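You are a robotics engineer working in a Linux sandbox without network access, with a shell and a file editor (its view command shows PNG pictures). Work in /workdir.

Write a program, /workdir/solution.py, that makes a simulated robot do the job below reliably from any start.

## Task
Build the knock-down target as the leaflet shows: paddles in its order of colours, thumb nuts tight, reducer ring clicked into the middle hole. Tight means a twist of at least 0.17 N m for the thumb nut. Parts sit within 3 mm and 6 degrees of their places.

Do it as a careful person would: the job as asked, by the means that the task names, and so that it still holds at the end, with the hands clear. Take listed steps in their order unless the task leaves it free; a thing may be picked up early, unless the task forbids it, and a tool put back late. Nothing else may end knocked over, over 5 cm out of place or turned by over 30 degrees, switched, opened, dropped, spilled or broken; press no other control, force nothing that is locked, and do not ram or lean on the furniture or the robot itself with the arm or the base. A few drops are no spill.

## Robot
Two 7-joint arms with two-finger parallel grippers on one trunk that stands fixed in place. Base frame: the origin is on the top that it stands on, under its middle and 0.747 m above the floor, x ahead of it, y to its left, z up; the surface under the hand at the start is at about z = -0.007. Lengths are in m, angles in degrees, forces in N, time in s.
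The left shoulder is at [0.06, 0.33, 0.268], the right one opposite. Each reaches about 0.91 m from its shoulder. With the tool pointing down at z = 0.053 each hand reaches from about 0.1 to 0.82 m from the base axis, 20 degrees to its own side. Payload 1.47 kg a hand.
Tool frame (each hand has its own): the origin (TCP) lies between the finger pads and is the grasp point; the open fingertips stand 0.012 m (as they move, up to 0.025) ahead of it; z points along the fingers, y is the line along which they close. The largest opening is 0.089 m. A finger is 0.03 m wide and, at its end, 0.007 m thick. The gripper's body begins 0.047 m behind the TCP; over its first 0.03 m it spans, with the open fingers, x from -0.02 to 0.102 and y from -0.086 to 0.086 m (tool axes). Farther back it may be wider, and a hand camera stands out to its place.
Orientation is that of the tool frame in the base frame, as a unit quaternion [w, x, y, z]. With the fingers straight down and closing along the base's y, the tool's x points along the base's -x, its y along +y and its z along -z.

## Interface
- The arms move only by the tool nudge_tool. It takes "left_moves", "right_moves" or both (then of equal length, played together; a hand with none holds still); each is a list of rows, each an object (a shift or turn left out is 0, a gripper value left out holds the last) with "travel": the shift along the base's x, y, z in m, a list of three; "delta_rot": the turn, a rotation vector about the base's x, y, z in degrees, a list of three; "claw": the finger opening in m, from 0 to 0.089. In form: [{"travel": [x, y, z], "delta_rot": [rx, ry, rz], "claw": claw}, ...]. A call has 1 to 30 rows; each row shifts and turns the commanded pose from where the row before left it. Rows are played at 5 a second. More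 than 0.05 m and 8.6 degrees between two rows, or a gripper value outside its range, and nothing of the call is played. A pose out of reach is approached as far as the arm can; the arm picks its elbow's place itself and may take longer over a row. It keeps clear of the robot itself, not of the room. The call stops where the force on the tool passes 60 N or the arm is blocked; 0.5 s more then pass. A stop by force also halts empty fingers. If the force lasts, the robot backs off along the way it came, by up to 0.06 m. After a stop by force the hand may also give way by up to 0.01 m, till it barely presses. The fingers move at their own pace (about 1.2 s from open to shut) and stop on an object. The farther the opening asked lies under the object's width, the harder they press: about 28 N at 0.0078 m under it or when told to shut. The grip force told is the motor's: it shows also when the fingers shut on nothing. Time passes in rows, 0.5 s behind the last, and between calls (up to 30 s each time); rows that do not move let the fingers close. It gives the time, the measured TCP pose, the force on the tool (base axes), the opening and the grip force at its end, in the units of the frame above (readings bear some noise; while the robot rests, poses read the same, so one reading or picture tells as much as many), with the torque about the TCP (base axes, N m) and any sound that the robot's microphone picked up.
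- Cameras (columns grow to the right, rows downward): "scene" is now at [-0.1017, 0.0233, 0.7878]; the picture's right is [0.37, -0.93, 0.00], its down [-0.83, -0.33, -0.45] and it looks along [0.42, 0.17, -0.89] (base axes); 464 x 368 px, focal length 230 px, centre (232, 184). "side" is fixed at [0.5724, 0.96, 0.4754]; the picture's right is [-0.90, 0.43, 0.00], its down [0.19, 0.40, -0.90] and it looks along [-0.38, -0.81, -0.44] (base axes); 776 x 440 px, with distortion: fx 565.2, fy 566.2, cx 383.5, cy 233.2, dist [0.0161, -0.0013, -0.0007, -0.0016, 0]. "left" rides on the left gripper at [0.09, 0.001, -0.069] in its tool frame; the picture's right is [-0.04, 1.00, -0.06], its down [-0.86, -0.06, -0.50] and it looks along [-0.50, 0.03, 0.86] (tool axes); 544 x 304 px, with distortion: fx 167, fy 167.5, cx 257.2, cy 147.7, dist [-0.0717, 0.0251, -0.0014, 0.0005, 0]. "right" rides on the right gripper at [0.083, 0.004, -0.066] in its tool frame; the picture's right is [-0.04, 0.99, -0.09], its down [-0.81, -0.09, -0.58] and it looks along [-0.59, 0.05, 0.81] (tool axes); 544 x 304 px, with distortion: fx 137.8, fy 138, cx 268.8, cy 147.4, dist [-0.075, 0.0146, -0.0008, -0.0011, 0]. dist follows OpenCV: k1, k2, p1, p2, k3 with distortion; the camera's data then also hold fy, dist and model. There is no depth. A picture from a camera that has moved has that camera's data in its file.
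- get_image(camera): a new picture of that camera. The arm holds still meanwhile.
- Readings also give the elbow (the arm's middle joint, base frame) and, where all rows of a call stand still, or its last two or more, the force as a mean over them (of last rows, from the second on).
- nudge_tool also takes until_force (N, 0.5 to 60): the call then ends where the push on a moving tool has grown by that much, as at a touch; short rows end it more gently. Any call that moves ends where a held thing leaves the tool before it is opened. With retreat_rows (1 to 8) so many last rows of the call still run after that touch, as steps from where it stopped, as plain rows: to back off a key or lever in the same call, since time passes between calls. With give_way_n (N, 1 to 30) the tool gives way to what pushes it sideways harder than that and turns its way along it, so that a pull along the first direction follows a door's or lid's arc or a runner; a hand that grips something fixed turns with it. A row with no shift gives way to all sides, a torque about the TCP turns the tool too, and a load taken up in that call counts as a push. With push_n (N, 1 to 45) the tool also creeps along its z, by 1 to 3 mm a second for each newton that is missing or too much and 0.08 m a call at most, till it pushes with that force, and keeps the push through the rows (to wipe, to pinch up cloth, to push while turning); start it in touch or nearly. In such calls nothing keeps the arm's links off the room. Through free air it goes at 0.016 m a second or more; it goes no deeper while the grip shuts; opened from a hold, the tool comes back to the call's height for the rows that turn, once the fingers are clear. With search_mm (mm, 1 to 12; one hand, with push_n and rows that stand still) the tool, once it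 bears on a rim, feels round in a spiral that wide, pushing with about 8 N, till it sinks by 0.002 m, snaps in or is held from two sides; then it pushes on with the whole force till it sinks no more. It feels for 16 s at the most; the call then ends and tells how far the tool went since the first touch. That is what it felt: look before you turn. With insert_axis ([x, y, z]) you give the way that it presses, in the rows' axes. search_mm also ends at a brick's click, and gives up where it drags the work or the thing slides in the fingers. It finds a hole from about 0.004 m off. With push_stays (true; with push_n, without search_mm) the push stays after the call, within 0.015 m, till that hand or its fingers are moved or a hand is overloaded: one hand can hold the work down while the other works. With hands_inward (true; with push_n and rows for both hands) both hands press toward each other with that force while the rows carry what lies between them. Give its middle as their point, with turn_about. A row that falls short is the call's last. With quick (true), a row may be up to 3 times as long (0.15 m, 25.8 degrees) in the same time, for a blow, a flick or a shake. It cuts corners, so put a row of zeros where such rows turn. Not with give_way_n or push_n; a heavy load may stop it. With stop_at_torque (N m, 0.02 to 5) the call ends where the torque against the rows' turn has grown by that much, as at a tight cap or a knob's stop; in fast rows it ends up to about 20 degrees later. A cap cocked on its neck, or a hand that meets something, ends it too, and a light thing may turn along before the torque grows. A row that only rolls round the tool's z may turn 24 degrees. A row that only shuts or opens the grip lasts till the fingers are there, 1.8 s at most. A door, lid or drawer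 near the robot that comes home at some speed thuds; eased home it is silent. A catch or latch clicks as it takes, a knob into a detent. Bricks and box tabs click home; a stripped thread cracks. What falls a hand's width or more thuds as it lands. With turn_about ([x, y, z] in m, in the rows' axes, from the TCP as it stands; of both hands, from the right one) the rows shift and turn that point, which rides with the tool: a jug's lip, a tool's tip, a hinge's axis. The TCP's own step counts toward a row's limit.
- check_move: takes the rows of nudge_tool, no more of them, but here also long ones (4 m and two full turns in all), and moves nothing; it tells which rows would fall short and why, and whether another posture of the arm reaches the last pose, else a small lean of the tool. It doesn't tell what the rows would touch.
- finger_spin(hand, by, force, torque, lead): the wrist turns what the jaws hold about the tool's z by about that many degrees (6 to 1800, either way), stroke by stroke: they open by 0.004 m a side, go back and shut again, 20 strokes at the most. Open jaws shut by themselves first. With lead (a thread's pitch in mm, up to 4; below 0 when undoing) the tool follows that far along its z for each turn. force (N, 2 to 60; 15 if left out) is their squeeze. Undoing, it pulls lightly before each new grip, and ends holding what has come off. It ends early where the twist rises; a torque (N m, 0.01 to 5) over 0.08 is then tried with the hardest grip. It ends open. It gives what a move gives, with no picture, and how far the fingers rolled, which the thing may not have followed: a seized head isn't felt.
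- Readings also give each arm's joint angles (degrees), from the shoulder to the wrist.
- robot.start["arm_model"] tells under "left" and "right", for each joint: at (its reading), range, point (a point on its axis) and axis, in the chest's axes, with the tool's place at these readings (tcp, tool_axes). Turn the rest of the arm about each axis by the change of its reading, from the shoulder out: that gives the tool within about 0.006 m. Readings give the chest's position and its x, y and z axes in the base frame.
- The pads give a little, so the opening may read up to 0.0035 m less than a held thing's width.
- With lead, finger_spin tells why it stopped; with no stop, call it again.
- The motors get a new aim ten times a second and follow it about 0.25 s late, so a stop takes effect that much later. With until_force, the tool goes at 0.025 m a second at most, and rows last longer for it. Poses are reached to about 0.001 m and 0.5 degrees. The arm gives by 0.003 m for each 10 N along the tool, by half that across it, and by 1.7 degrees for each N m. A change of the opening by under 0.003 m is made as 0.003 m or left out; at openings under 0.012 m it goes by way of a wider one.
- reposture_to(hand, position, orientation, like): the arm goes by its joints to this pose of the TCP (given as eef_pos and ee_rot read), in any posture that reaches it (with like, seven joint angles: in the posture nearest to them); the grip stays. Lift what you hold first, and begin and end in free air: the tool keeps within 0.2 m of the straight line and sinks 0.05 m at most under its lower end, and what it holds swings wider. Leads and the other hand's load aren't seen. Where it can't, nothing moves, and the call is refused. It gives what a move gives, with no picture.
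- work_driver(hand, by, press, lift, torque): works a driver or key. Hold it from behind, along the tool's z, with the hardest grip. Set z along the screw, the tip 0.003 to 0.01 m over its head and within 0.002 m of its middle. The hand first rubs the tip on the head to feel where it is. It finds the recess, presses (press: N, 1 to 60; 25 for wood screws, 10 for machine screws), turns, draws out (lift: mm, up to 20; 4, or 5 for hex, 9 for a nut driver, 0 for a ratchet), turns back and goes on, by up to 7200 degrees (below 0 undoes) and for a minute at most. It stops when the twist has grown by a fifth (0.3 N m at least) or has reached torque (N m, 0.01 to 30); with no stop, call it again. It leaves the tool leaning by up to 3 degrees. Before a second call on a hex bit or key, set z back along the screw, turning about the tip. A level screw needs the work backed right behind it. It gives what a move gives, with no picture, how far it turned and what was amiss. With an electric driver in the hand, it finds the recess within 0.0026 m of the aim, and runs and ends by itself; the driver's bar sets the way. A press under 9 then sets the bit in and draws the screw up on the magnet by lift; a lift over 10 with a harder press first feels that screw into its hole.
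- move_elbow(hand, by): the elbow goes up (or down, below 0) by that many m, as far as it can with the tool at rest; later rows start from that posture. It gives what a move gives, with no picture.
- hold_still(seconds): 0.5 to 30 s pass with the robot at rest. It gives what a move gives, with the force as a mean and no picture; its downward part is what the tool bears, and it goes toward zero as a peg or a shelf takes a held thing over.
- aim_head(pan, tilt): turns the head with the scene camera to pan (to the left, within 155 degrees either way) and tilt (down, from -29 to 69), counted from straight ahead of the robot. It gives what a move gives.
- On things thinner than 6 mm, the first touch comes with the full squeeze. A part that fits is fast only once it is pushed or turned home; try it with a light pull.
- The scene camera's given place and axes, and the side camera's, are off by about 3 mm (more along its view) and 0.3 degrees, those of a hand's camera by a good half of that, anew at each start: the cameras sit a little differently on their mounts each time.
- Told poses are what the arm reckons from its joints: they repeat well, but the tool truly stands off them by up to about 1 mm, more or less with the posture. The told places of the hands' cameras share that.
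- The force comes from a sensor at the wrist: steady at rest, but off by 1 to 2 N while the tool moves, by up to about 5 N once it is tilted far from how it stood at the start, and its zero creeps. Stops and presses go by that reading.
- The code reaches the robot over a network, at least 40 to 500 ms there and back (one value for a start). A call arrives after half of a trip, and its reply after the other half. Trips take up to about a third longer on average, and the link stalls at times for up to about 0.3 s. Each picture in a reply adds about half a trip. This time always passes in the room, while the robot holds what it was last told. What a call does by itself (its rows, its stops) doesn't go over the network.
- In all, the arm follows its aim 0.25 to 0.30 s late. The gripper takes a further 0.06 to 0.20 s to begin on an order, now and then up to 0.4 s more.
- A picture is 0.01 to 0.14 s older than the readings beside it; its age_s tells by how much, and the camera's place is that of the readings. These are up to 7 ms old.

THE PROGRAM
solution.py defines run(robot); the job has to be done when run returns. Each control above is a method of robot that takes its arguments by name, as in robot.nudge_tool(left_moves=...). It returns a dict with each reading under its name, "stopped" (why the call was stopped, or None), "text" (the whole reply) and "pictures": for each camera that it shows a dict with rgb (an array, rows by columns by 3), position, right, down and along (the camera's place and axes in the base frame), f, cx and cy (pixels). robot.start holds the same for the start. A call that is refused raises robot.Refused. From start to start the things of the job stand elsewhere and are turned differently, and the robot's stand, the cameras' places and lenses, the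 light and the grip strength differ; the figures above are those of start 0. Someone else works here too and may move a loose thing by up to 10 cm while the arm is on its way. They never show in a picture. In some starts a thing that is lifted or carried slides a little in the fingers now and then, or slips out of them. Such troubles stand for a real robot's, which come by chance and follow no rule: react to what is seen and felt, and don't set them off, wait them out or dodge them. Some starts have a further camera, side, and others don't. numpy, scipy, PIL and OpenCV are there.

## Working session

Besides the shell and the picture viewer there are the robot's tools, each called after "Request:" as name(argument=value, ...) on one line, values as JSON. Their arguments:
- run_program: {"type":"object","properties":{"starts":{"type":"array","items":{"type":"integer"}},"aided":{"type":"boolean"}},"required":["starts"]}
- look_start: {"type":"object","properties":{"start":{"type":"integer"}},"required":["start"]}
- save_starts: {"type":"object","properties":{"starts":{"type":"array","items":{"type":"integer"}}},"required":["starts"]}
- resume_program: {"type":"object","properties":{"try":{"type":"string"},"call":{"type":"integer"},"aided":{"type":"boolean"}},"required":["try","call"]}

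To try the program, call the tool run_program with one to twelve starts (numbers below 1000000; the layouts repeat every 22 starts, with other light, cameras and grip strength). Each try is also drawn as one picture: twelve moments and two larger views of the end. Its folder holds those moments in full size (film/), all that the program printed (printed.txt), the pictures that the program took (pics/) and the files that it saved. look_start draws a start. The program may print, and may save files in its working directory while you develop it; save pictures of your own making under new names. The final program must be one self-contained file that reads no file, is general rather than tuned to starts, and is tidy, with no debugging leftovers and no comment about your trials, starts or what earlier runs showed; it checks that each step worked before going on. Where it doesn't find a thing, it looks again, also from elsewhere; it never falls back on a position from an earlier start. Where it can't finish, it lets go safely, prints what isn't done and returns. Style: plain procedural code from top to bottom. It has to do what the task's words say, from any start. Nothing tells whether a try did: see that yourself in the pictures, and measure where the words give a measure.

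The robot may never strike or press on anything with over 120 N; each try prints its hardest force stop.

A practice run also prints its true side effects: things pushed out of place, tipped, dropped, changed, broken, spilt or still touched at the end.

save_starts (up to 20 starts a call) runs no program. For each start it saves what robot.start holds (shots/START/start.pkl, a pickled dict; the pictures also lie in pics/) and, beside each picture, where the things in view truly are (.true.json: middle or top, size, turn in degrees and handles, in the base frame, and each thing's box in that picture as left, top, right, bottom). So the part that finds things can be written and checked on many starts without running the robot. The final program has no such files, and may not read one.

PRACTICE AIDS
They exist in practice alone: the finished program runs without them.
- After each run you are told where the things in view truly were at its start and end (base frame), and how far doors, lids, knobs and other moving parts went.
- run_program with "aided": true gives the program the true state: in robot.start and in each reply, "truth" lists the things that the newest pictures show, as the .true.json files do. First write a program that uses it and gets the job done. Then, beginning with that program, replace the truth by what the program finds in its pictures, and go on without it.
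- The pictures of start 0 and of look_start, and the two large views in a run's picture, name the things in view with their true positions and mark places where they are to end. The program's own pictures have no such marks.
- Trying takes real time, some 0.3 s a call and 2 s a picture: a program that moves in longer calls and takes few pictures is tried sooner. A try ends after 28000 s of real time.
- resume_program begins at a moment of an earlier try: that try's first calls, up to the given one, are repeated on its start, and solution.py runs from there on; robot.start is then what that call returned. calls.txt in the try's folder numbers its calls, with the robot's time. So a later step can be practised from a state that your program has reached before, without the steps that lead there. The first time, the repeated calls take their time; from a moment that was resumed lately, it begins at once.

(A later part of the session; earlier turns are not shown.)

```bash
cd /workdir && ls && cat mode.sh && wc -l src/*.py && cat src/a_geometry.py src/b_kit.py src/c_vision.py
```

```text
all.py
base.py
bench.py
bench2.py
build.sh
cal.pkl
collect1.py
crop.py
dev.py
e1.py
ed.py
el.py
ev.sh
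fl.sh
harness.py
lg.sh
lint.py
m1.py
m2.py
m3.py
m4.py
m5.py
m6.py
m7.py
mech_base.py
mech_last.py
mock.py
mode.sh
nuts.pkl
pics
pr.sh
runs
shots
sn.py
solution.py
sq.py
src
src_v1
src_v2
src_v3
src_v4
st.py
st2.py
start0
surveys.pkl
t1.py
t10.py
t11.py
t2.py
t20.py
t21.py
t3.py
t4.py
t5.py
t6.py
t7.py
t8.py
t9.py
tools.py
v
# mode.sh A|B|C|N : choose harness test mode and build
case $1 in
A) m="[({'spacer':1}, {'spacer'}, 0)]";;
B) m="[({'strip':.7,'paddle':.8,'bar':1}, {'strip','paddle','bar'}, 0)]";;
C) m="[({'plate':.5,'nut':.8,'ring':1}, {'spacer','plate','nut','ring'}, 0)]";;
F) m="[({'nut':.7,'ring':1}, {'nut','ring'}, -1)]";;
N) m="[]";;
*) m="$1";;
esac
sed -i "s/^_MODES = .*/_MODES = $m/" /workdir/harness.py; sh /workdir/build.sh
  216 src/a_geometry.py
   57 src/b_kit.py
  465 src/c_vision.py
  224 src/d_arms.py
  212 src/e_look.py
  197 src/f_plan.py
  380 src/g_job.py
 1751 total
import contextlib
import functools
import itertools
import re
import types

import cv2
import numpy as np
from scipy import ndimage
from scipy.spatial.transform import Rotation


# ---------------------------------------------------------------- poses

def wrap(angle):
    return (angle + 180) % 360 - 180


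def turn(vector):
    """Rotation matrix of a rotation vector in degrees."""
    return cv2.Rodrigues(np.radians(np.asarray(vector, float)))[0]


def turn_vector(matrix):
    return np.degrees(Rotation.from_matrix(matrix).as_rotvec())


def frame(position=(0, 0, 0), rotation=None):
    pose = np.eye(4)
    pose[:3, 3] = position
    if rotation is not None:
        pose[:3, :3] = rotation
    return pose


def flat(x, y, z, yaw=0.0):
    return frame((x, y, z), turn((0, 0, yaw)))


def shifted(pose, shift):
    return frame(pose[:3, 3] + shift, pose[:3, :3])


def raised(pose, height):
    return shifted(pose, (0, 0, height))


def inverse(pose):
    return frame(-pose[:3, :3].T @ pose[:3, 3], pose[:3, :3].T)


def apply(pose, points):
    return np.asarray(points, float) @ pose[:3, :3].T + pose[:3, 3]


def yaw_of(pose):
    return np.degrees(np.arctan2(pose[1, 0], pose[0, 0]))


def tilt_of(pose):
    return np.degrees(np.arccos(np.clip(pose[2, 2], -1, 1)))


def apart(first, second):
    """The distance between two poses, seen from above."""
    return np.linalg.norm((first - second)[:2, 3])


def points_along(corners, step, least=1):
    """Evenly spaced points on the line through the corners, without the first corner."""
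    lengths = np.r_[0, np.cumsum(np.linalg.norm(np.diff(corners, axis=0), axis=1))]
    stops = np.linspace(0, lengths[-1], max(least, 1 + int(lengths[-1] / step)) + 1)[1:]
    return np.stack([np.interp(stops, lengths, values) for values in np.transpose(corners)], 1)


def tool_at(position, yaw, lean=0.0):
    """Tool pointing down with its camera toward yaw; the lean swings the fingers that way."""
    return frame(position, turn((0, 0, yaw)) @ np.diag([1.0, -1.0, -1.0]) @ turn((0, lean, 0)))


# ---------------------------------------------------------------- solids
# A solid is (is_round, axes, middle, half sizes); a round one has its axis along its own z.

def box(x0, x1, y0, y1, z0, z1):
    low, high = np.array([x0, y0, z0]) / 1000, np.array([x1, y1, z1]) / 1000
    return False, np.eye(3), (low + high) / 2, abs(high - low) / 2


def post(x, y, radius, z0, z1):
    return (True,) + box(x - radius, x + radius, y - radius, y + radius, z0, z1)[1:]


def roller(x, z, radius, length):
    return True, turn((90, 0, 0)), np.array([x, 0, z]) / 1000, np.array([radius, radius, length / 2]) / 1000


def placed(solids, pose, scale=1.0):
    return [(is_round, pose[:3, :3] @ axes, apply(pose, middle * scale), half * scale)
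            for is_round, axes, middle, half in solids]


def distance_to(solids, points):
    """Distance of each point from the nearest solid, below zero inside one."""
    nearest = np.full(points.shape[:-1], np.inf)
    for is_round, axes, middle, half in solids:
        local = (points - middle) @ axes
        over = abs(local) - half
        if is_round:
            over = np.stack([np.hypot(local[..., 0], local[..., 1]) - half[0], over[..., 2]], -1)
        nearest = np.minimum(nearest, np.linalg.norm(np.maximum(over, 0), axis=-1) + np.minimum(over.max(-1), 0))
    return nearest


def first_hit(solids, eye, points, grow=0.0):
    """Where the sight line to each point first enters a solid, as a share of the way to that point."""
    first = np.full(len(points), np.inf)
    for is_round, axes, middle, half in solids:
        origin, way, half = (eye - middle) @ axes, (points - eye) @ axes + 1e-12, half + grow
        near, far = (-half - origin) / way, (half - origin) / way
        enter, leave = np.minimum(near, far).max(1), np.maximum(near, far).min(1)
        if is_round:
            a = (way[:, :2] ** 2).sum(1)
            b = way[:, :2] @ origin[:2]
            root = np.sqrt(np.maximum(b * b - a * (origin[:2] @ origin[:2] - half[0] ** 2), 0))
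            enter, leave = np.maximum(enter, (-b - root) / a), np.minimum(leave, (-b + root) / a)
        first = np.where((enter < leave) & (leave > 0), np.minimum(first, enter), first)
    return first


def spaced(half, step):
    count = max(2, int(2 * half / step))
    return ((np.arange(count) + 0.5) / count * 2 - 1) * half


def around(radius, step):
    angle = spaced(np.pi, min(step / radius, 0.5))
    return np.stack([np.cos(angle), np.sin(angle), 0 * angle], 1)


def solid_outline(solid, eye, step):
    """Rows of (point, tangent, outward) along the silhouette of one solid."""
    is_round, axes, middle, half = solid
    eye = (eye - middle) @ axes
    unit = np.eye(3)
    pieces = [np.zeros((0, 3, 3))]

    def add(points, tangent, outward):
        pieces.append(np.stack(np.broadcast_arrays(points, tangent, outward), 1))

    if is_round:
        radial = around(half[0], step)
        for side in (-1, 1):
            rim = radial[(radial @ eye > half[0]) != (side * eye[2] > half[2])]
            add(rim * half[0] + side * half[2] * unit[2], np.cross(unit[2], rim), rim + side * unit[2])
        away = np.hypot(eye[0], eye[1])
        for side in (-1, 1) if away > half[0] else ():
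            angle = np.arctan2(eye[1], eye[0]) + side * np.arccos(half[0] / away)
            out = np.array([np.cos(angle), np.sin(angle), 0])
            add(out * half[0] + spaced(half[2], step * np.linalg.norm(eye) / away)[:, None] * unit[2], unit[2], out)
    else:
        for (k, i, j), a, b in itertools.product(((0, 1, 2), (1, 2, 0), (2, 0, 1)), (-1, 1), (-1, 1)):
            if (a * eye[i] > half[i]) != (b * eye[j] > half[j]):
                out = a * unit[i] + b * unit[j]
                add(out * half + spaced(half[k], step)[:, None] * unit[k], unit[k], out)
    rows = np.concatenate(pieces) @ axes.T
    rows[:, 0] += middle
    return rows


def outline(solids, eye, step):
    """The outer silhouette of several solids together."""
    pieces = []
    for k, solid in enumerate(solids):
        rows = solid_outline(solid, eye, step)
        pieces.append(rows[np.isinf(first_hit(solids[:k] + solids[k + 1:], eye, rows[:, 0], 0.0008))])
    return np.concatenate(pieces)


# ---------------------------------------------------------------- cameras

def view_of(picture):
    """A picture with its camera: axes holds right, down and along as columns."""
    lens = np.array([[picture["f"], 0, picture["cx"] - 0.5],
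                     [0, picture.get("fy", picture["f"]), picture["cy"] - 0.5], [0, 0, 1]])
    return {"rgb": np.asarray(picture["rgb"], np.float32), "eye": np.array(picture["position"], float),
            "axes": np.stack([picture["right"], picture["down"], picture["along"]], 1),
            "lens": lens, "dist": np.array(picture.get("dist", np.zeros(5)), float), "blockers": []}


def corrected(view, mount):
    """The view with its camera shifted (m) and turned (degrees) in the camera's own axes."""
    return dict(view, eye=view["eye"] + view["axes"] @ mount[:3], axes=view["axes"] @ turn(mount[3:]))


def project(view, points):
    local = (points - view["eye"]) @ view["axes"]
    depth = np.maximum(local[..., 2], 1e-4)
    x, y = local[..., 0] / depth, local[..., 1] / depth
    k1, k2, p1, p2, k3 = view["dist"]
    r2 = np.minimum(x * x + y * y, 6.0)
    gain = 1 + r2 * (k1 + r2 * (k2 + r2 * k3))
    bent = np.stack([x * gain + 2 * p1 * x * y + p2 * (r2 + 2 * x * x),
                     y * gain + p1 * (r2 + 2 * y * y) + 2 * p2 * x * y], -1)
    pixels = bent * np.diag(view["lens"])[:2] + view["lens"][:2, 2]
    return np.where((r2 < 6.0)[..., None], pixels, -999.0)


def in_picture(view, pixels, margin=0):
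    height, width = view["rgb"].shape[:2]
    return ((pixels >= margin) & (pixels <= np.array([width, height]) - 1 - margin)).all(-1)


def sample(image, pixels):
    grid = pixels.reshape(len(pixels), -1, 2).astype(np.float32)
    values = cv2.remap(image, grid[..., 0], grid[..., 1], cv2.INTER_LINEAR, borderMode=cv2.BORDER_REPLICATE)
    return values.reshape(pixels.shape[:-1] + image.shape[2:])


# ---------------------------------------------------------------- the kit
# Nominal sizes in mm, from the middle of each part's underside; the kit's true scale is measured.
# colour and levels: the part's colour, and two heights at which it shows;
# period: the turn after which the part looks the same, 0 for a round one;
# grip: where along x the fingers close, how high their tips stay, the width there, how far aside they may close;
# yaws: the tool's yaws on the part; body: what makes the silhouette; extras: what else is in a hand's way;
# trim: the same, but of another colour; marks: dark circles (x, y, radius, z); bore: the radius of a middle hole;
# collar: a finger opening that passes the collar under the part but not its head.

STUDS = [(53, 108), (-53, 108), (-53, -108), (53, -108)]
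LANES = [80, 40, 0, -40, -80]
ANY_YAW = tuple(range(0, 360, 15))
KIT = {
    "back": {"colour": "blue", "levels": (2, 7), "period": 180,
             "body": [box(-65, 65, -120, 120, 0, 7.5), box(-51, -46, -97, 97, 4, 30)],
             "extras": [box(-51, -29, -97, 97, 0, 30.5)],
             "trim": [post(-40, y, 3, 0, 40) for y in (-60, 60)] + [post(x, y, 3, 0, 58) for x, y in STUDS]},
    "plate": {"colour": "pale", "levels": (3, 3), "period": 360, "grip": (-8, 6, 12, 15), "yaws": (-90, 90),
              "body": [box(-65, 65, -120, 120, 2.8, 3)], "extras": [box(-65, 65, -120, 120, 0, 3)],
              "trim": [box(-14, -2, -33, 33, 0, 22)], "marks": [(28, y, 17.2, 3) for y in LANES]},
    "strip": {"colour": "green", "levels": (3, 11), "period": 180, "grip": (0, 4, 24, 40), "yaws": (-90, 90),
              "body": [box(-11.9, 11.9, -94.9, 94.9, 0.8, 11.7)]},
    "bar": {"colour": "pale", "levels": (11, 11), "period": 180, "grip": (0, 2, 22, 35), "yaws": (-90, 90),
            "body": [box(-11, 11, -97, 97, 10.8, 11)], "extras": [box(-11, 11, -97, 97, 0, 11)],
            "marks": [(0, y, 3.5, 11) for y in (-60, 60)]},
    "paddle": {"colour": "warm", "levels": (3, 9), "period": 360, "grip": (-8, 2, 12.2, 6), "yaws": (0, 180),
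               "body": [post(28.5, 0, 15.6, 0.2, 9.9), box(-39.5, 28, -5.7, 5.7, 0.2, 9.9), roller(-39.5, 5, 4.8, 27)]},
    "ring": {"colour": "purple", "levels": (9, 15), "period": 0, "grip": (0, 8.5, 33.6, 9), "yaws": ANY_YAW,
             "body": [post(0, 0, 16.7, 6.5, 16), post(0, 0, 13, 0, 6.5)], "extras": [post(0, 0, 15, 0, 17.6)],
             "bore": 10, "collar": 29.7},
    "nut": {"colour": "warm", "levels": (12, 16), "period": 0, "grip": (0, 4, 24.2, 9), "yaws": ANY_YAW,
            "body": [post(0, 0, 12, 4.2, 15.8), post(0, 0, 6.5, 0, 4.2)],
            "marks": [(0, 0, 2.9, 15.8), (0, 0, 2.9, 0)], "bore": 5, "collar": 17.5},
    "spacer": {"colour": "dark", "levels": (5, 30), "period": 0, "grip": (0, 20, 16, 9), "yaws": ANY_YAW,
               "body": [post(0, 0, 7.9, 0.5, 35.3)]},
}


def top_of(kind, scale):
    solids = solids_of([{"kind": kind, "pose": frame()}], scale)
    return max((middle + abs(axes) @ half)[2] for _, axes, middle, half in solids)


def end_for_end(kind, pose, scale):
    return pose @ frame((0, 0, top_of(kind, scale)), turn((180, 0, 0)))


def ways_up(kind, pose, scale):
    """The pose, and for a part whose ends differ also the pose with its ends swapped."""
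    return [pose, end_for_end(kind, pose, scale)] if "collar" in KIT[kind] else [pose]


def solids_of(things, scale):
    return [solid for thing in things for part in ("body", "extras", "trim")
            for solid in placed(KIT[thing["kind"]].get(part, []), thing["pose"], scale)]


# ---------------------------------------------------------------- colours

def ramp(values, zero, one):
    return np.clip((values - zero) / (one - zero), 0, 1).astype(np.float32)


def colour_maps(rgb):
    """How strongly each pixel shows each of the kit's colours, and whether it is bare wooden top."""
    red, green, blue = cv2.split(cv2.GaussianBlur(rgb, (0, 0), 0.6) + 4)
    cool, brightest = blue / red, np.maximum(np.maximum(red, green), blue)
    woody = (cool > 0.25) & (cool < 0.76) & (green > 0.65 * red) & (green < red) & (red > 50)
    wood_red, wood_green, wood_blue = np.median(rgb[woody], 0) + 4 if woody.any() else (140, 110, 70)
    wood_cool, wood_pale = wood_blue / wood_red, (wood_green + wood_blue) / wood_red
    light, level = brightest / wood_red, red + blue + wood_red
    maps = {"blue": ramp(blue / (red + 6), 1.2, 1.6) * ramp(blue / green, 1.05, 1.25) * ramp(green / red, 0.9, 1.1),
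            "green": ramp(green / (np.maximum(red, blue) + 4), 1.15, 1.45),
            "purple": ramp(np.minimum(red, blue) / (green + 3), 1.1, 1.3) * ramp(cool, 0.7, 1.0)}
    plain = 1 - np.maximum.reduce(list(maps.values()))
    maps["warm"] = ramp((red - blue) / level, 0, 0.55) * 2
    maps["pale"] = ramp((green + blue - wood_pale * red) / (2 - wood_pale) / level, -0.1, 0.4) * 2 * plain
    maps["dark"] = ramp(light, 0.8, 0.25) * plain
    maps["bare"] = ramp((1 - cool) / (1 - wood_cool), 0.45, 0.65) * ramp(light, 0.25, 0.4) * plain
    return maps


def hue_name(colours):
    red, green, blue = np.median(colours, 0)
    hue = (green - blue) / max(red - blue, 1)
    return "red" if hue < 0.27 else "orange" if hue < 0.64 else "yellow"


def paint(mask, view, solids, value, grow=0):
    """Fills the silhouettes of solids in a mask of the view's size."""
    for is_round, axes, middle, half in solids:
        rim = around(1, 0.4) if is_round else np.array([[1, 1, 0], [1, -1, 0], [-1, 1, 0], [-1, -1, 0]])
        points = np.concatenate([(rim + [0, 0, z]) * half for z in np.linspace(-1, 1, 5)]) @ axes.T + middle
        pixels = project(view, points)
        pixels = pixels[pixels[:, 0] != -999]
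        if len(pixels) > 2:
            hull = cv2.convexHull(np.round(pixels).astype(np.int32))
            cv2.fillConvexPoly(mask, hull, value)
< truncated lines 397-560 >
        share = np.maximum(share, 0.01)
        means.append(first / share)
        scatter = scatter + 2 * np.maximum(second / share - means[-1] ** 2, 0)
        shown = shown * ramp(share, 0.3, 0.75)
    contrast = means[0] - means[1]
    return shown * contrast / np.sqrt(contrast ** 2 + scatter)


def likely_poses(views, kind, scale, grid):
    """The poses at which the part's footprint stands out, best first."""
    cover, seen = footprints(views, kind, scale, grid)
    yaws = range(0, max(KIT[kind]["period"], 1), 10 if kind == "paddle" else 4)
    scores = np.array([stand_out(cover, seen, stencils(kind, round(scale, 2), yaw)) for yaw in yaws])
    if kind == "nut":
        # On wood of nearly the nut's colour its dark bore tells more than its rim.
        face = stencils(kind, round(scale, 2), 0)[0]
        scores = np.maximum(scores, (scores + stand_out(cover, seen, [face, np.pad([[1.0]], len(face) // 2)])) / 2)
    best, best_yaw = scores.max(0), np.array(yaws)[scores.argmax(0)]
    peaks = map(tuple, np.argwhere((best == ndimage.maximum_filter(best, 9)) & (best > 0.3)))
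    return [(best[peak], flat(*grid[peak], best_yaw[peak])) for peak in sorted(peaks, key=lambda peak: -best[peak])]


def bare_around(views, pose, radius):
    """The share of a circle around the pose where bare top shows."""
    circle = pose[:3, 3] + radius * around(1, 0.3)
    return max(sample(view["maps"]["bare"] * view["clear"], project(view, circle)).mean() for view in views)


def find_parts(views, kind, scale, grid, others):
    """The parts of one kind that stand on the grid's plane, clear of the others; the surest first."""
    found, views = [], [behind(view, others, scale) for view in views]
    for score, pose in likely_poses(views, kind, scale, grid)[:16]:
        if score < 0.5 or distance_to(solids_of(others + found, scale), pose[:3, 3] + [0, 0, 0.007]) < 0.005:
            continue
        ranges = np.array([np.linalg.norm(view["eye"] - pose[:3, 3]) for view in views])
        near = [view for view, away in zip(views, ranges) if away < 1.5 * ranges.min()]
        seen = max((fit(near, kind, way, scale, (0.01, 0.01, 0, 0, 0, 5 if KIT[kind]["period"] else 0))
                    for way in ways_up(kind, pose, scale)), key=lambda seen: seen["support"])
        thing = dict(as_it_lies(kind, seen["pose"], scale), merit=score * seen["support"] ** 0.5)
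        enough = 0.6 if kind in ("plate", "strip", "bar") else 0.48
        if thing["merit"] > enough and (kind != "spacer" or bare_around(near, pose, 0.02) > 0.35):
            if kind == "paddle":
                spots = apply(thing["pose"], [[x * scale / 1000, 0, 0.01] for x in range(-30, 40, 5)])
                thing["hue"] = hue_name(np.concatenate([colours_at(view, spots) for view in near]))
            found.append(thing)
    return sorted(found, key=lambda thing: -thing["merit"])


def find_back(views, scales, grid, spread):
    """The back on the grid's plane, turned so that its pins are on its -x side, or None."""
    fits = [fit(views, "back", pose, scale, spread, 0.015)
            for scale in scales for score, pose in likely_poses(views, "back", scale, grid)[:1] if score > 0.5]
    if not fits:
        return None
    back = max(fits, key=lambda thing: thing["support"])
    pins = np.array([[-40, -60, 37], [-40, 60, 37]]) * back["scale"] / 1000

    def blue_at_pins(pose):
        return sum(sample(ndimage.minimum_filter(view["maps"]["blue"], 3),
                          project(corrected(view, back["mount"]), apply(pose, pins))).sum() for view in views)

    return dict(back, pose=min(back["pose"], back["pose"] @ flat(0, 0, 0, 180), key=blue_at_pins))


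def colours_at(view, points):
    pixels = project(view, points)
    return sample(view["rgb"], pixels)[sample(view["clear"], pixels) > 0.5]


def clutter_distances(views, things, scale):
    """How far each cell of the top lies from anything that is neither bare wood nor kit, below zero inside it."""
    colours, weights = 0, 1e-6
    for view in views:
        pixels = project(view, TOP)
        weight = (sample(view["clear"], pixels) / ((TOP - view["eye"]) ** 2).sum(-1) ** 2)[..., None]
        colours, weights = colours + weight * sample(view["rgb"], pixels), weights + weight
    red, green, blue = cv2.split(colours / weights)
    from_kit, tint = distance_to(solids_of(things, scale), TOP), (red - blue + 1.5j * (red - green)) / (red + 1)
    wood = (from_kit > 0.02) & (from_kit < 0.06)
    tint /= np.median(tint[wood].real) + 1j * np.median(tint[wood].imag)
    bare = (tint.real - abs(tint.imag) > 0.6) & (red > 0.3 * np.median(red[wood]))
    clutter = ndimage.binary_opening(~bare & (from_kit > 0.012), iterations=5)
    clutter = ndimage.binary_fill_holes(clutter | ndimage.binary_closing(clutter, iterations=10))
    return CELL * (ndimage.distance_transform_edt(~clutter) - ndimage.distance_transform_edt(clutter))


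# ---------------------------------------------------------------- finding a part that has fallen

def colour_bins(view):
    """The cell of a colour histogram that each pixel falls in."""
    red, green, blue = cv2.split(np.log(cv2.GaussianBlur(view["rgb"], (0, 0), 0.6) + 12))
    cells = np.round([12 * (red - green) + 14, 8 * (blue - green) + 22, 4 * green]).astype(int)
    return np.ravel_multi_index(cells, (40, 40, 40), mode="clip")


def histogram(views, masks, blur=1):
    cells = np.concatenate([colour_bins(view)[mask * view["clear"] > 0] for view, mask in zip(views, masks)])
    counts = np.bincount(cells, minlength=40 ** 3).reshape(40, 40, 40) / max(len(cells), 1)
    return ndimage.gaussian_filter(counts, blur).ravel() + 1e-7


def colours_of(views, things, scale):
    """The histogram of the colours that these things show, in more or less light."""
    solids = [solid for thing in things for solid in placed(KIT[thing["kind"]]["body"], thing["pose"], scale)]
    masks = [cv2.erode(paint(0 * view["clear"], view, solids, 1), None, iterations=2) for view in views]
    return histogram(views, masks, (1, 1, 2.5))


def evidence(views, step, scale, known, points):
    """From -1 to 1 for each point: whether the views show the part's colours there where no known thing has them."""
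    odds = np.log(step["colours"] / (histogram(views, [1] * len(views)) + 0.002 * step["colours"]))
    match = 2 * ramp(odds / (odds @ step["colours"]), -0.2, 0.6) - 1
    total, shown = 0, 0.5
    for view in views:
        explained = 0 * view["clear"]
        for thing in known:
            kind = KIT[thing["kind"]]
            holes = [post(x, y, radius, z, z) for x, y, radius, z in kind.get("marks", [])]
            paint(explained, view, solids_of([thing], scale), float(kind["colour"] == KIT[step["kind"]]["colour"]), 1)
            paint(explained, view, placed(holes + kind.get("trim", []), thing["pose"], scale), 1, 1)
        pixels = project(view, points)
        total += sample(np.minimum(match[colour_bins(view)], 1 - explained) * view["clear"], pixels)
        shown += sample(view["clear"], pixels)
    return np.minimum(total / shown, on_map(step["trust"], points))


def note_looks(views, step, parts, scale, known, clutter):
    """Notes the parts' colours, and a map of how far to trust them: less on clutter and where they show already."""
    step["colours"] = colours_of(views, parts, scale)
    near_open_top = CELL * ndimage.distance_transform_edt(clutter < 0.07) < 0.095
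    step["trust"] = np.where(near_open_top & (TOP[..., 0] > 0.04), clutter > 0.004, -1)
    already = ndimage.maximum_filter(evidence(views, step, scale, known, TOP), 5) > 0.3
    step["trust"] = np.minimum(step["trust"], 1 - 0.7 * already)


def stray_spots(views, step, scale, known, grid):
    """The places where a small patch of the part's colours shows, the clearest first."""
    patches = np.maximum(evidence(views, step, scale, known, grid + (0, 0, 0.008)), 0)
    spotty = cv2.GaussianBlur(patches, (0, 0), 3) - 2 * cv2.GaussianBlur(patches, (0, 0), 14)
    peaks = map(tuple, np.argwhere((spotty == ndimage.maximum_filter(spotty, 41)) & (spotty > 0.05)))
    return [frame(grid[peak]) for peak in sorted(peaks, key=lambda peak: -spotty[peak])]


def points_in(kind, scale):
    """Points scattered through a part, in its own frame."""
    random, solids = np.random.default_rng(0), solids_of([{"kind": kind, "pose": frame()}], scale)
    cloud = np.concatenate([random.uniform(-half, half, (900, 3)) @ axes.T + middle for _, axes, middle, half in solids])
    return random.permutation(cloud[distance_to(solids, cloud) < 0])[:120]


def mean_weight(space, weights, points):
    return ndimage.map_coordinates(weights, ((points - space[0, 0, 0]) / CELL).T, order=1, cval=-1).mean(0)


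def filling_poses(kind, scale, space, weights):
    """A few poses in which the part fills the most weight in a grid of points, by random search."""
    random, cloud = np.random.default_rng(0), points_in(kind, scale)
    middle = cloud.mean(0)
    chance = np.maximum(ndimage.uniform_filter(weights, 3).ravel().astype(float), 1e-4) ** 3
    places = space.reshape(-1, 3)[random.choice(chance.size, 1500, p=chance / chance.sum())]
    tilts = random.normal(0, 0.25 if KIT[kind]["period"] else 1, (1500, 2))
    turns = Rotation.from_euler("xyz", np.c_[tilts, random.uniform(0, 2 * np.pi, 1500)]).as_matrix()
    scores, size = np.full(1500, -2.0), np.linalg.norm(cloud - middle, axis=1).mean()
    for stride in np.geomspace(0.5 * size, 0.0005, 40):
        new_places = places + random.normal(0, stride, places.shape) * (1, 1, 0.5)
        new_turns = Rotation.from_rotvec(random.normal(0, 0.6 * stride / size, places.shape)).as_matrix() @ turns
        new_scores = mean_weight(space, weights, (cloud - middle) @ new_turns.transpose(0, 2, 1) + new_places[:, None])
        better = new_scores > scores
        places[better], turns[better], scores[better] = new_places[better], new_turns[better], new_scores[better]
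    best = []
    for k in np.argsort(-scores):
        away = np.linalg.norm(places[best] - places[k], axis=1)
        if len(best) < 10 and scores[k] > 0 and sum(away < 0.015) < 2 and sum(away < 0.1) < 6:
            best.append(k)
    return [frame(places[k], turns[k]) @ frame(-middle) for k in best]


def find_strays(views, step, scale, known, spot):
    """The ways in which the part may be lying near the spot, on the top or on other things, each with its merit."""
    kind, solids = step["kind"], solids_of(known, scale)
    space = ground_around(flat(*spot[:2, 3], 0), 0.15)[:, :, None] + np.arange(-3, 45)[:, None] * [0, 0, CELL]
    weights = evidence(views, step, scale, known, space)
    likely = weights > -0.7
    weights[likely] -= distance_to(solids, space[likely]) < -0.002
    weights[space[..., 2] < -0.001] = -1
    views = [behind(view, known, scale) for view in views]
    found, cloud = [], points_in(kind, scale)
    shifts = [(0, 0, 0), (0.007, 0, 0), (-0.007, 0, 0), (0, 0.007, 0), (0, -0.007, 0)]
    poses = [way for pose in filling_poses(kind, scale, space, weights) for way in ways_up(kind, pose, scale)]
    for pose, shift in itertools.product(poses, shifts):
        level = levelled(kind, pose, scale)
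        for guess, lift, tilt, chance in ((grounded(kind, level, scale), 0, 0, 1), (level, 0.004, 0, 0.9),
                                          (pose, 0.004, 6, 0.8)):
            seen = fit(views, kind, shifted(guess, shift), scale, (0.004, 0.004, lift, tilt, tilt, 6))
            points = apply(seen["pose"], cloud)
            filled = ramp(mean_weight(space, weights, points), -0.5, 0.2)
            resting = ramp(abs(min(points[:, 2].min(), max(distance_to(solids, points).min(), 0))), 0.008, 0.003)
            found.append(dict(as_it_lies(kind, seen["pose"], scale), hue=step.get("hue"),
                              merit=chance * seen["support"] * filled * resting))
    return found


def levelled(kind, pose, scale):
    """The part tipped about its middle until it stands or lies level."""
    middle, axis = np.array([0, 0, top_of(kind, scale) / 2]), np.cross(pose[:3, 2], (0, 0, 1))
    tip = turn(axis / (np.linalg.norm(axis) + 1e-9) * wrap(4 * tilt_of(pose)) / 4)
    return frame(apply(pose, middle), tip @ pose[:3, :3]) @ frame(-middle)


def grounded(kind, pose, scale):
    """The level part let down on the top."""
    solids = solids_of([{"kind": kind, "pose": pose}], scale)
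    return raised(pose, -min((middle - abs(axes) @ half)[2] for _, axes, middle, half in solids))


def as_it_lies(kind, pose, scale):
    """The part, taken as right way up and, if it is round, with its y level; astray unless it stands on the top."""
    if tilt_of(pose) > (130 if "collar" in KIT[kind] else 90):
        pose = end_for_end(kind, pose, scale)
    if tilt_of(pose) < 7 and pose[2, 3] < 0.003:
        return {"kind": kind, "pose": flat(*pose[:2, 3], 0, yaw_of(pose))}
    if not KIT[kind]["period"]:
        heading = np.degrees(np.arctan2(pose[1, 2], pose[0, 2]))
        pose = flat(*pose[:3, 3], heading) @ frame(rotation=turn((0, tilt_of(pose), 0)))
    return {"kind": kind, "pose": pose, "astray": True}


# ---------------------------------------------------------------- reading the leaflet

def on_row(rows, spots):
    """Pixels of spots given in pitches along (real) and below (imaginary) each row (middle, pitch, taper)."""
    middle, pitch, taper = rows.T[..., None]
    spots = middle + pitch * np.array(spots) / (1 + taper * np.real(spots))
    return np.stack([spots.real, spots.imag], -1)


def read_order(view):
    """The five colours in the leaflet's picture of the finished target, from the back's +y end on, or None."""
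    warm = cv2.GaussianBlur(view["maps"]["warm"], (0, 0), 0.8)
    spotty = cv2.GaussianBlur(warm, (0, 0), view["lens"][0, 0] / 55) - cv2.GaussianBlur(warm, (0, 0), 12)
    is_peak = (spotty == ndimage.maximum_filter(spotty, 5)) & (spotty > 0.12)
    peaks = np.argwhere(is_peak)[np.argsort(-spotty[is_peak])[:80]] @ [1j, 1]
    rows = np.array([((a + b) / 2 + taper * (b - a), (b - a) * (0.25 - taper ** 2), taper)
                     for a, b in itertools.combinations(peaks, 2) if 25 < abs(b - a) < 200
                     for taper in np.arange(-0.06, 0.07, 0.015)])
    if not len(rows):
        return None
    rim = 1j ** np.arange(4)
    discs = [k + 0.15 * way for k in (-2, -1, 1, 2) for way in rim]
    gaps = [k + side for k in (-2, -1, 1, 2) for side in (-0.6j, 0.6j)] + list(0.3 * rim)
    merit = sample(warm, on_row(rows, discs)).min(1) - sample(warm, on_row(rows, gaps)).max(1)
    if merit.max() < 0.15:
        return None
    row = rows[[merit.argmax()]]
    order = [hue_name(sample(view["rgb"], on_row(row, k + 0.08 * rim)[0])) for k in range(-2, 3)]
    above, below = (sample(view["rgb"], on_row(row, [side - 0.5, side, side + 0.5])).mean() for side in (-0.9j, 0.9j))
    # With the dark handle below the row, the picture's left is the back's +y end.
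    return order if below < above else order[::-1]
```

```bash
cd /workdir && cat src/d_arms.py src/e_look.py
```

```text
# ---------------------------------------------------------------- moving the arms
# Heights count from the work top, whose level each hand feels for itself.

SIDES = {"left": 1, "right": -1}
REST_POSES = {"left": [tool_at((0.32, 0.64, 0.45), 50), tool_at((-0.223, 0.613, 0.5), 135),
                       tool_at((-0.471, 0.472, 0.42), 165)],
              "right": [tool_at((0.42, -0.4, 0.4), 60)]}
WIDE_OPEN = 0.089


class Trouble(Exception):
    """A step did not work; the message says what was seen or felt."""


def command(job, name, **arguments):
    try:
        reply = getattr(job.robot, name)(**arguments)
    except job.robot.Refused as refusal:
        raise Trouble(f"the robot refused {name}: {refusal}") from None
    job.readings.update(reply)
    job.sounds += " ".join(re.findall("heard:.*", reply.get("text", "")))
    return reply


def tool(job, hand):
    rotation = Rotation.from_quat(np.roll(job.readings[hand + "_ee_rot"], -1)).as_matrix()
    return raised(frame(job.readings[hand + "_eef_pos"], rotation), -job.level[hand])


def gap(job, hand):
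    return job.readings[hand + "_finger_gap"]


def fingertip(opening):
    """How far the fingertips stand ahead of the TCP."""
    return np.sqrt(0.055 ** 2 - (opening / 2 - 0.009) ** 2) - 0.0295


def finger_solids(opening):
    tip, inner = 1000 * fingertip(opening), 500 * opening
    return [solid for side in (-1, 1) for solid in (box(-15, 15, side * inner, side * (inner + 7), tip - 50, tip),
                                                    box(-15, 15, side * inner, side * (inner + 14), tip - 60, tip - 18),
                                                    box(-14, 14, 0, side * (inner + 40), -70, tip - 55))]


PALM = [box(-22, 38, -55, 55, -77, -47), box(-40, 38, -55, 55, -150, -77)]
HAND = PALM + [box(38, 102, -30, 30, -110, -47), box(-70, 70, -70, 70, -330, -190)]
WRIST = frame((0, 0, -0.24))


def from_shoulder(hand, pose):
    """Distance and heading of a pose, seen from above the arm's shoulder."""
    x, y = pose[:2, 3] - [0.06, 0.33 * SIDES[hand]]
    return np.hypot(x, y), np.degrees(np.arctan2(y, x))


def wrist_roll(hand, pose):
    return wrap(yaw_of(pose) - from_shoulder(hand, pose)[1])


def between(hand, start, goal, step, angle=8.0, via=()):
    """Poses on the way to the goal, turning the way round that the wrist can go."""
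    spin = np.diff([from_shoulder(hand, pose)[1] + wrist_roll(hand, pose) for pose in (start, goal)])[0]
    rest = turn_vector(turn((0, 0, -spin)) @ goal[:3, :3] @ start[:3, :3].T)
    points = points_along([start[:3, 3], *via, goal[:3, 3]], step, 1 + int((abs(spin) + np.linalg.norm(rest)) / angle))
    return [frame(point, turn((0, 0, share * spin)) @ turn(share * rest) @ start[:3, :3])
            for point, share in zip(points, np.linspace(0, 1, len(points) + 1)[1:])]


def rows_through(start, poses):
    """The rows that lead through the poses, rounded without adding up errors."""
    rows = []
    for pose in poses:
        travel = np.round((pose - start)[:3, 3], 4)
        delta_rot = np.round(turn_vector(pose[:3, :3] @ start[:3, :3].T), 1)
        start = frame(start[:3, 3] + travel, turn(delta_rot) @ start[:3, :3])
        rows.append({"travel": travel.tolist(), "delta_rot": delta_rot.tolist()})
    return rows


def play(job, hand, rows, end, **options):
    """Plays rows that lead to the pose end, and keeps track of the pose that the arm is aiming at."""
    reply = command(job, "nudge_tool", **{hand + "_moves": rows}, **options)
    now = tool(job, hand)
    if reply["stopped"] or "out of reach" in reply["text"] or "push_n" in options:
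        job.aim[hand] = now
    else:
        lag = turn_vector(now[:3, :3] @ end[:3, :3].T)
        job.aim[hand] = frame((0.6 * end + 0.4 * now)[:3, 3], turn(0.4 * lag) @ end[:3, :3])
    if job.held and (gap(job, hand) < job.held["width"] - 0.004 or "left the tool" in reply["text"]):
        kind, job.held = job.held["kind"], None
        job.lost = now
        raise Trouble(f"the {kind} slipped out of the fingers")
    return reply


def follow(job, hand, poses, **options):
    """Moves through the poses as far as the arm reaches; tells what stopped it, if anything did."""
    for first in range(0, len(poses), 30):
        leg = poses[first:first + 30]
        reply = play(job, hand, rows_through(job.aim[hand], leg), leg[-1], **options)
        if reply["stopped"] or "out of reach" in reply["text"]:
            return reply["stopped"]
    return None


def travel(job, hand, poses):
    """Like follow, but in short legs, between which the elbow is lifted if it has swung far aside."""
    for first in range(0, len(poses), 8):
        stopped = follow(job, hand, poses[first:first + 8])
        if stopped or "out of reach" in job.readings["text"]:
            return stopped
        distance, heading = from_shoulder(hand, frame(job.readings[hand + "_elbow"]))
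        aside = distance * np.sin(np.radians(heading - from_shoulder(hand, tool(job, hand) @ WRIST)[1]))
        if len(poses) > 1 and abs(aside) > 0.16:
            lift_elbow(job, hand)
    return None


def lift_elbow(job, hand):
    command(job, "move_elbow", hand=hand, by=0.12)
    job.aim[hand] = tool(job, hand)


def move(job, hand, goal, step=0.035, via=(), slack=0.02):
    """Moves to the goal, or at least to within slack of it; where a way is cut short, it goes on straight."""
    for corners in (via, ()):
        stopped = travel(job, hand, between(hand, job.aim[hand], goal, step, via=corners))
        if stopped and "left the tool" not in stopped:
            raise Trouble(f"the {hand} arm stopped: {stopped}")
        if not stopped and np.linalg.norm((tool(job, hand) - goal)[:3, 3]) < slack:
            return
    raise Trouble(f"the {hand} arm reaches no farther")


def feel(job, hand, goal, force, step):
    """Moves toward the goal until the tool meets something; tells whether it did."""
    return bool(follow(job, hand, between(hand, job.aim[hand], goal, step), until_force=force))


def settle(job, hand, goal):
    """Moves to the goal and works off what the joints' friction leaves."""
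    for _ in range(3):
        move(job, hand, goal)
        miss = inverse(goal) @ tool(job, hand)
        if np.linalg.norm(miss[:2, 3]) < 0.0006 and abs(yaw_of(miss)) < 0.25:
            break
    if np.linalg.norm(miss[:3, 3]) > 0.003 or abs(yaw_of(miss)) > 3:
        raise Trouble(f"the {hand} hand does not reach its place")


def roll_tool(job, hand, angle, lead=0.0, **options):
    """Rolls the upright tool about its own axis, rising by lead for each turn to the left."""
    parts = np.linspace(0, angle, 2 + int(abs(angle) / 22))[1:]
    return follow(job, hand, [job.aim[hand] @ flat(0, 0, -lead * part / 360, -part) for part in parts], **options)


def set_grip(job, hand, opening):
    play(job, hand, [{"claw": float(np.clip(opening, 0, WIDE_OPEN))}], job.aim[hand])


def push(job, hand, force, **options):
    play(job, hand, [{"travel": [0, 0, 0]}] * 8, job.aim[hand], push_n=force, insert_axis=[0, 0, -1], **options)


def touch(job, hand, point, yaw, opening):
    """Lowers the fingertips on what should have its top at the point; tells how much higher they find it."""
    goal = tool_at(point + (0, 0, fingertip(opening)), yaw)
    move(job, hand, raised(goal, 0.06))
    set_grip(job, hand, opening)
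    if not feel(job, hand, raised(goal, 0.012), 6, 0.005):
        feel(job, hand, raised(goal, -0.012), 5, 0.0012)
    return (tool(job, hand) - goal)[2, 3]


def rise(job, hand, height):
    if job.aim[hand][2, 3] < height:
        move(job, hand, raised(job.aim[hand], height - job.aim[hand][2, 3]), slack=np.inf)


def in_reach(job, hand, goals):
    poses = [job.aim[hand]]
    for goal in goals:
        poses += between(hand, poses[-1], goal, 1.0, 100)
    reply = command(job, "check_move", **{hand + "_moves": rows_through(poses[0], poses[1:])})
    return "every row is in reach" in reply["text"]


def reposture(job, hand, goal):
    """Goes to the goal by the joints, with the elbow upright above the arm."""
    side = SIDES[hand]
    like = [-side * from_shoulder(hand, goal)[1], 0, 0, 110, 0, 70, side * wrist_roll(hand, goal)]
    reply = command(job, "reposture_to", hand=hand, position=raised(goal, job.level[hand])[:3, 3].tolist(),
                    orientation=np.roll(Rotation.from_matrix(goal[:3, :3]).as_quat(), 1).tolist(),
                    like=np.array(like).tolist())
    job.aim[hand] = tool(job, hand)
    if reply["stopped"]:
        raise Trouble(f"the {hand} arm stopped: {reply['stopped']}")


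def park(job, hand):
    rise(job, hand, 0.3)
    for pose in REST_POSES[hand]:
        reposture(job, hand, pose)
    job.hand = None


def ready(job, hand):
    """Brings the hand above the back in a fresh posture, with the other arm out of the way."""
    above = tool_at((*job.back[:2, 3], 0.19), from_shoulder(hand, job.back)[1])
    if job.hand != hand:
        if job.hand:
            park(job, job.hand)
        job.hand = hand
        for pose in REST_POSES[hand][-2::-1] + [raised(above, 0.13)]:
            reposture(job, hand, pose)
    elif job.readings[hand + "_elbow"][2] < 0.36:
        rise(job, hand, 0.25)
        reposture(job, hand, raised(above, 0.13))
    rise(job, hand, 0.17)
    move(job, hand, above, slack=np.inf)
    reposture(job, hand, above)


# ---------------------------------------------------------------- looking

LEVEL_FIT = (0.01, 0.01, 0, 0, 0, 5)
MOUNT_FIT = (0.002, 0.002, 0.003, 0.3, 0.3, 0.3)
SCALES = (0.9, 0.97, 1.04)


def look(job, hand):
    """A picture from the hand's camera, taken at rest."""
    command(job, "hold_still", seconds=0.5)
    view = corrected(view_of(command(job, "get_image", camera=hand)["pictures"][hand]), job.mount[hand])
    view["eye"][2] -= job.level[hand]
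    return prepared(view, placed(finger_solids(gap(job, hand)) + PALM, tool(job, hand)))


def look_from(job, hand, pose):
    move(job, hand, pose, slack=np.inf)
    return look(job, hand)


def assembly(job, added=()):
    """The back and the parts that have been put on it."""
    steps = [{"kind": "back", "seat": frame()}, *job.done, *added]
    return [dict(step, pose=job.back @ step["seat"]) for step in steps]


def spot_back(job):
    """Finds the back roughly with the head's camera."""
    for pan, tilt in ((15, 63), (45, 55), (-20, 55), (15, 45)):
        command(job, "aim_head", pan=pan, tilt=tilt)
        view = prepared(view_of(command(job, "get_image", camera="scene")["pictures"]["scene"]), [])
        back = find_back([view], SCALES, TOP, (0.02, 0.02, 0, 0, 0, 5, 0.05))
        if back:
            job.back = back["pose"]
            return
    raise Trouble("the target's back is nowhere to be seen")


def measure_back(job, hand):
    """Pictures the bare back from several sides and feels its height; gives the pictures and what they show."""
    job.level[hand], job.mount[hand] = 0.0, np.zeros(6)
    if job.hand:
        park(job, job.hand)
    spot_back(job)
    ready(job, hand)
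    set_grip(job, hand, WIDE_OPEN)
    heading = from_shoulder(hand, job.back)[1]
    views = [look_from(job, hand, tool_at(job.back[:3, 3] + (0, aside, height), heading + roll))
             for aside, height, roll in ((0, 0.2, 0), (0, 0.14, -90), (0, 0.14, 90), (0.08, 0.14, 0), (-0.1, 0.14, 0), (0, 0.1, 0))]
    back = find_back(views, SCALES, ground_around(job.back, 0.25), (0.02, 0.02, 0.01, 0, 0, 5, 0.05) + MOUNT_FIT)
    if not back or back["support"] < 0.72:
        raise Trouble("the pictures of the back do not agree")
    yaw = min((yaw_of(back["pose"]) + side for side in (0, 180)), key=lambda yaw: abs(wrap(yaw - heading)))
    higher = touch(job, hand, apply(back["pose"], (-0.008, 0, 0.008 * back["scale"])), yaw, 0.016)
    if abs(higher) > 0.011:
        raise Trouble("the back is not felt where it is seen")
    job.level[hand] = back["pose"][2, 3] + higher
    job.aim[hand] = tool(job, hand)
    rise(job, hand, 0.17)
    return views, back


def calibrate(job):
    """Measures the kit's scale, the top's level and how the hands' cameras sit on their mounts."""
    measured = {hand: persist(job, measure_back, hand) for hand in SIDES}
    job.scale = np.average([back["scale"] for _, back in measured.values()],
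                           weights=[views[0]["lens"][0, 0] ** 2 for views, _ in measured.values()])
    for hand, (views, back) in measured.items():
        back = fit(views, "back", back["pose"], job.scale, (0.02, 0.02, 0.01, 0, 0, 5, 0) + MOUNT_FIT, 0.008)
        height = back["pose"][2, 3]
        job.mount[hand] = back["mount"] + np.r_[views[0]["axes"][2] * (job.level[hand] - height), 0, 0, 0]
        job.back = raised(back["pose"], -height)


def middle_of(job, thing):
    return thing["pose"] @ frame((0, 0, top_of(thing["kind"], job.scale) / 2))


def doubts(job, thing):
    """How often a part has been sought in vain just where this one is seen."""
    return sum(apart(middle_of(job, thing), pose) < 0.006 for pose in job.misses)


def missed(job, thing, message):
    """The trouble of a part that is not as it was seen; its place is noted as doubtful."""
    job.misses.append(middle_of(job, thing))
    return Trouble(message)


def survey(job):
    """Looks over the whole top for the parts that are still needed, each attempt from elsewhere; gives the views."""
    ready(job, "right")
    set_grip(job, "right", WIDE_OPEN)
    rise(job, "right", 0.22)
    x = (0.31, 0.31, 0.37, 0.23)[job.attempt % 4]
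    views = [look_from(job, "right", tool_at((x, y, 0.28), 90, 25) @ frame((-0.09, 0, 0.067)))
             for y in np.linspace(0.38, -0.16, 5)]
    job.loose = []
    for kind in KIT:
        needed = sum(step["kind"] == kind for step in job.steps)
        if needed:
            found = find_parts(views, kind, job.scale, TOP, assembly(job) + job.loose)
            job.loose += sorted(found, key=lambda thing: doubts(job, thing))[:needed]
    return views


def read_leaflet(job, views):
    """The paddles' colours in the leaflet's order, once two pictures agree on it."""
    in_kit = sorted(thing["hue"] for thing in job.loose if thing["kind"] == "paddle")
    orders = [read_order(view) for view in views]
    for ahead, aside, height in ((0.08, -0.07, 0.2), (0.08, 0, 0.2), (0.08, -0.14, 0.2), (0.12, -0.07, 0.16)):
        orders.append(read_order(look_from(job, "right", tool_at(job.back[:3, 3] + (ahead, aside, height), 180, -25))))
        fitting = [order for order in orders if order and sorted(order) == in_kit]
        if fitting and fitting.count(max(fitting, key=fitting.count)) > 1:
            return max(fitting, key=fitting.count)
    raise Trouble("the order of colours cannot be read from the leaflet")


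def measure_again(job, view, start, spread, added=()):
    """The back's pose near start, by its own edges or by the face plate's once that hides it: (support, pose)."""
    things = [dict(thing, pose=start @ thing["seat"]) for thing in assembly(job, added)]
    guide = max(things, key=lambda thing: thing["kind"] == "plate")
    view = behind(view, [thing for thing in things[1:] if thing is not guide], job.scale)
    seen = fit([view], guide["kind"], guide["pose"], job.scale, spread)
    return seen["support"], flat(*seen["pose"][:2, 3], 0, yaw_of(seen["pose"]))


def track_back(job, view, added=()):
    """Brings the back's pose up to date, searching around if it has been moved; tells whether it was found."""
    fits = [measure_again(job, view, job.back, LEVEL_FIT, added)]
    if fits[0][0] < 0.8:
        guide = max(assembly(job, added), key=lambda thing: thing["kind"] == "plate")
        for _, pose in likely_poses([view], guide["kind"], job.scale, ground_around(guide["pose"], 0.28))[:3]:
            fits.append(measure_again(job, view, turned_like(pose, job.back, 180), LEVEL_FIT, added))
    support, pose = max(fits, key=lambda result: result[0])
    if support > 0.6:
        job.back = pose
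    return support > 0.6


def turned_like(pose, other, period):
    """Of the level poses that look the same, the one that is turned most like the other."""
    turned = wrap((yaw_of(pose) - yaw_of(other)) * 360 / period) * period / 360 if period else 0
    return flat(*pose[:2, 3], 0, yaw_of(other) + turned)


def find_again(job, view, thing):
    """The exact pose of a part that the view shows from close by."""
    kind, before = thing["kind"], thing["pose"]
    for other in find_parts([view], kind, job.scale, ground_around(before, 0.16), assembly(job)):
        pose = turned_like(other["pose"], before, KIT[kind]["period"])
        if other.get("hue") == thing.get("hue") and apart(pose, before) < 0.008 and abs(yaw_of(pose @ inverse(before))) < 8:
            return pose
    raise missed(job, thing, f"the {kind} is no longer where it was seen")


def alike(things, step):
    return [thing for thing in things if (thing["kind"], thing.get("hue")) == (step["kind"], step.get("hue"))]


def look_around(job, spot):
    """Views of a spot from several sides, from as near as the hand stays in reach and clear of the clutter."""
    above = job.back
    for point in points_along([job.back[:3, 3], spot[:3, 3] * (1, 1, 0)], 0.01):
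        if on_map(job.clutter, point) < 0.1 or not 0.24 < from_shoulder("right", frame(point))[0] < 0.68:
            break
        above = frame(point)
    heading = from_shoulder("right", above)[1] + 10 * (job.attempt % 3 - 1)
    poses = [tool_at((*above[:2, 3], 0.15), heading + roll) for roll in (-130, -65, 0, 65, 130)]
    ready(job, "right")
    return [look_from(job, "right", pose) for pose in poses if in_reach(job, "right", [pose])]


def search_closely(job, step, known, spots):
    """The step's part as close views of the spots show it, or None."""
    def merit(thing):
        return thing["merit"] * 0.8 ** min(doubts(job, thing), 3)

    found = []
    for spot in spots:
        for _ in range(2):
            views = look_around(job, spot)
            near = find_strays(views, step, job.scale, known, spot) if len(views) > 1 else []
            if not near:
                break
            found.append(max(near, key=merit))
            if merit(found[-1]) > 0.6:
                return found[-1]
            if apart(found[-1]["pose"], spot) < 0.06:
                break
            spot = found[-1]["pose"]
    return max((thing for thing in found if merit(thing) > 0.25), default=None,
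               key=lambda thing: merit(thing) - apart(thing["pose"], spots[0]))


def look_again(job, step):
    """Finds the back and the parts anew, and searches closely for the step's part if one is missing."""
    ready(job, "right")
    track_back(job, look(job, "right"))
    views = survey(job)
    sure = [thing for thing in job.loose if not alike([thing], step) or doubts(job, thing) <= (thing["merit"] > 0.8)]
    if len(alike(sure, step)) >= len(alike(job.steps, step)):
        return
    spots = stray_spots(views, step, job.scale, assembly(job) + sure, TOP)[:6]
    if job.lost is not None:
        spots.sort(key=lambda spot: apart(spot, job.lost) > 0.15)
        spots.insert(int(bool(spots) and apart(spots[0], job.lost) <= 0.15), job.lost)
    thing = search_closely(job, step, assembly(job) + sure, spots[:4])
    if thing:
        job.loose = sure + [thing]
```

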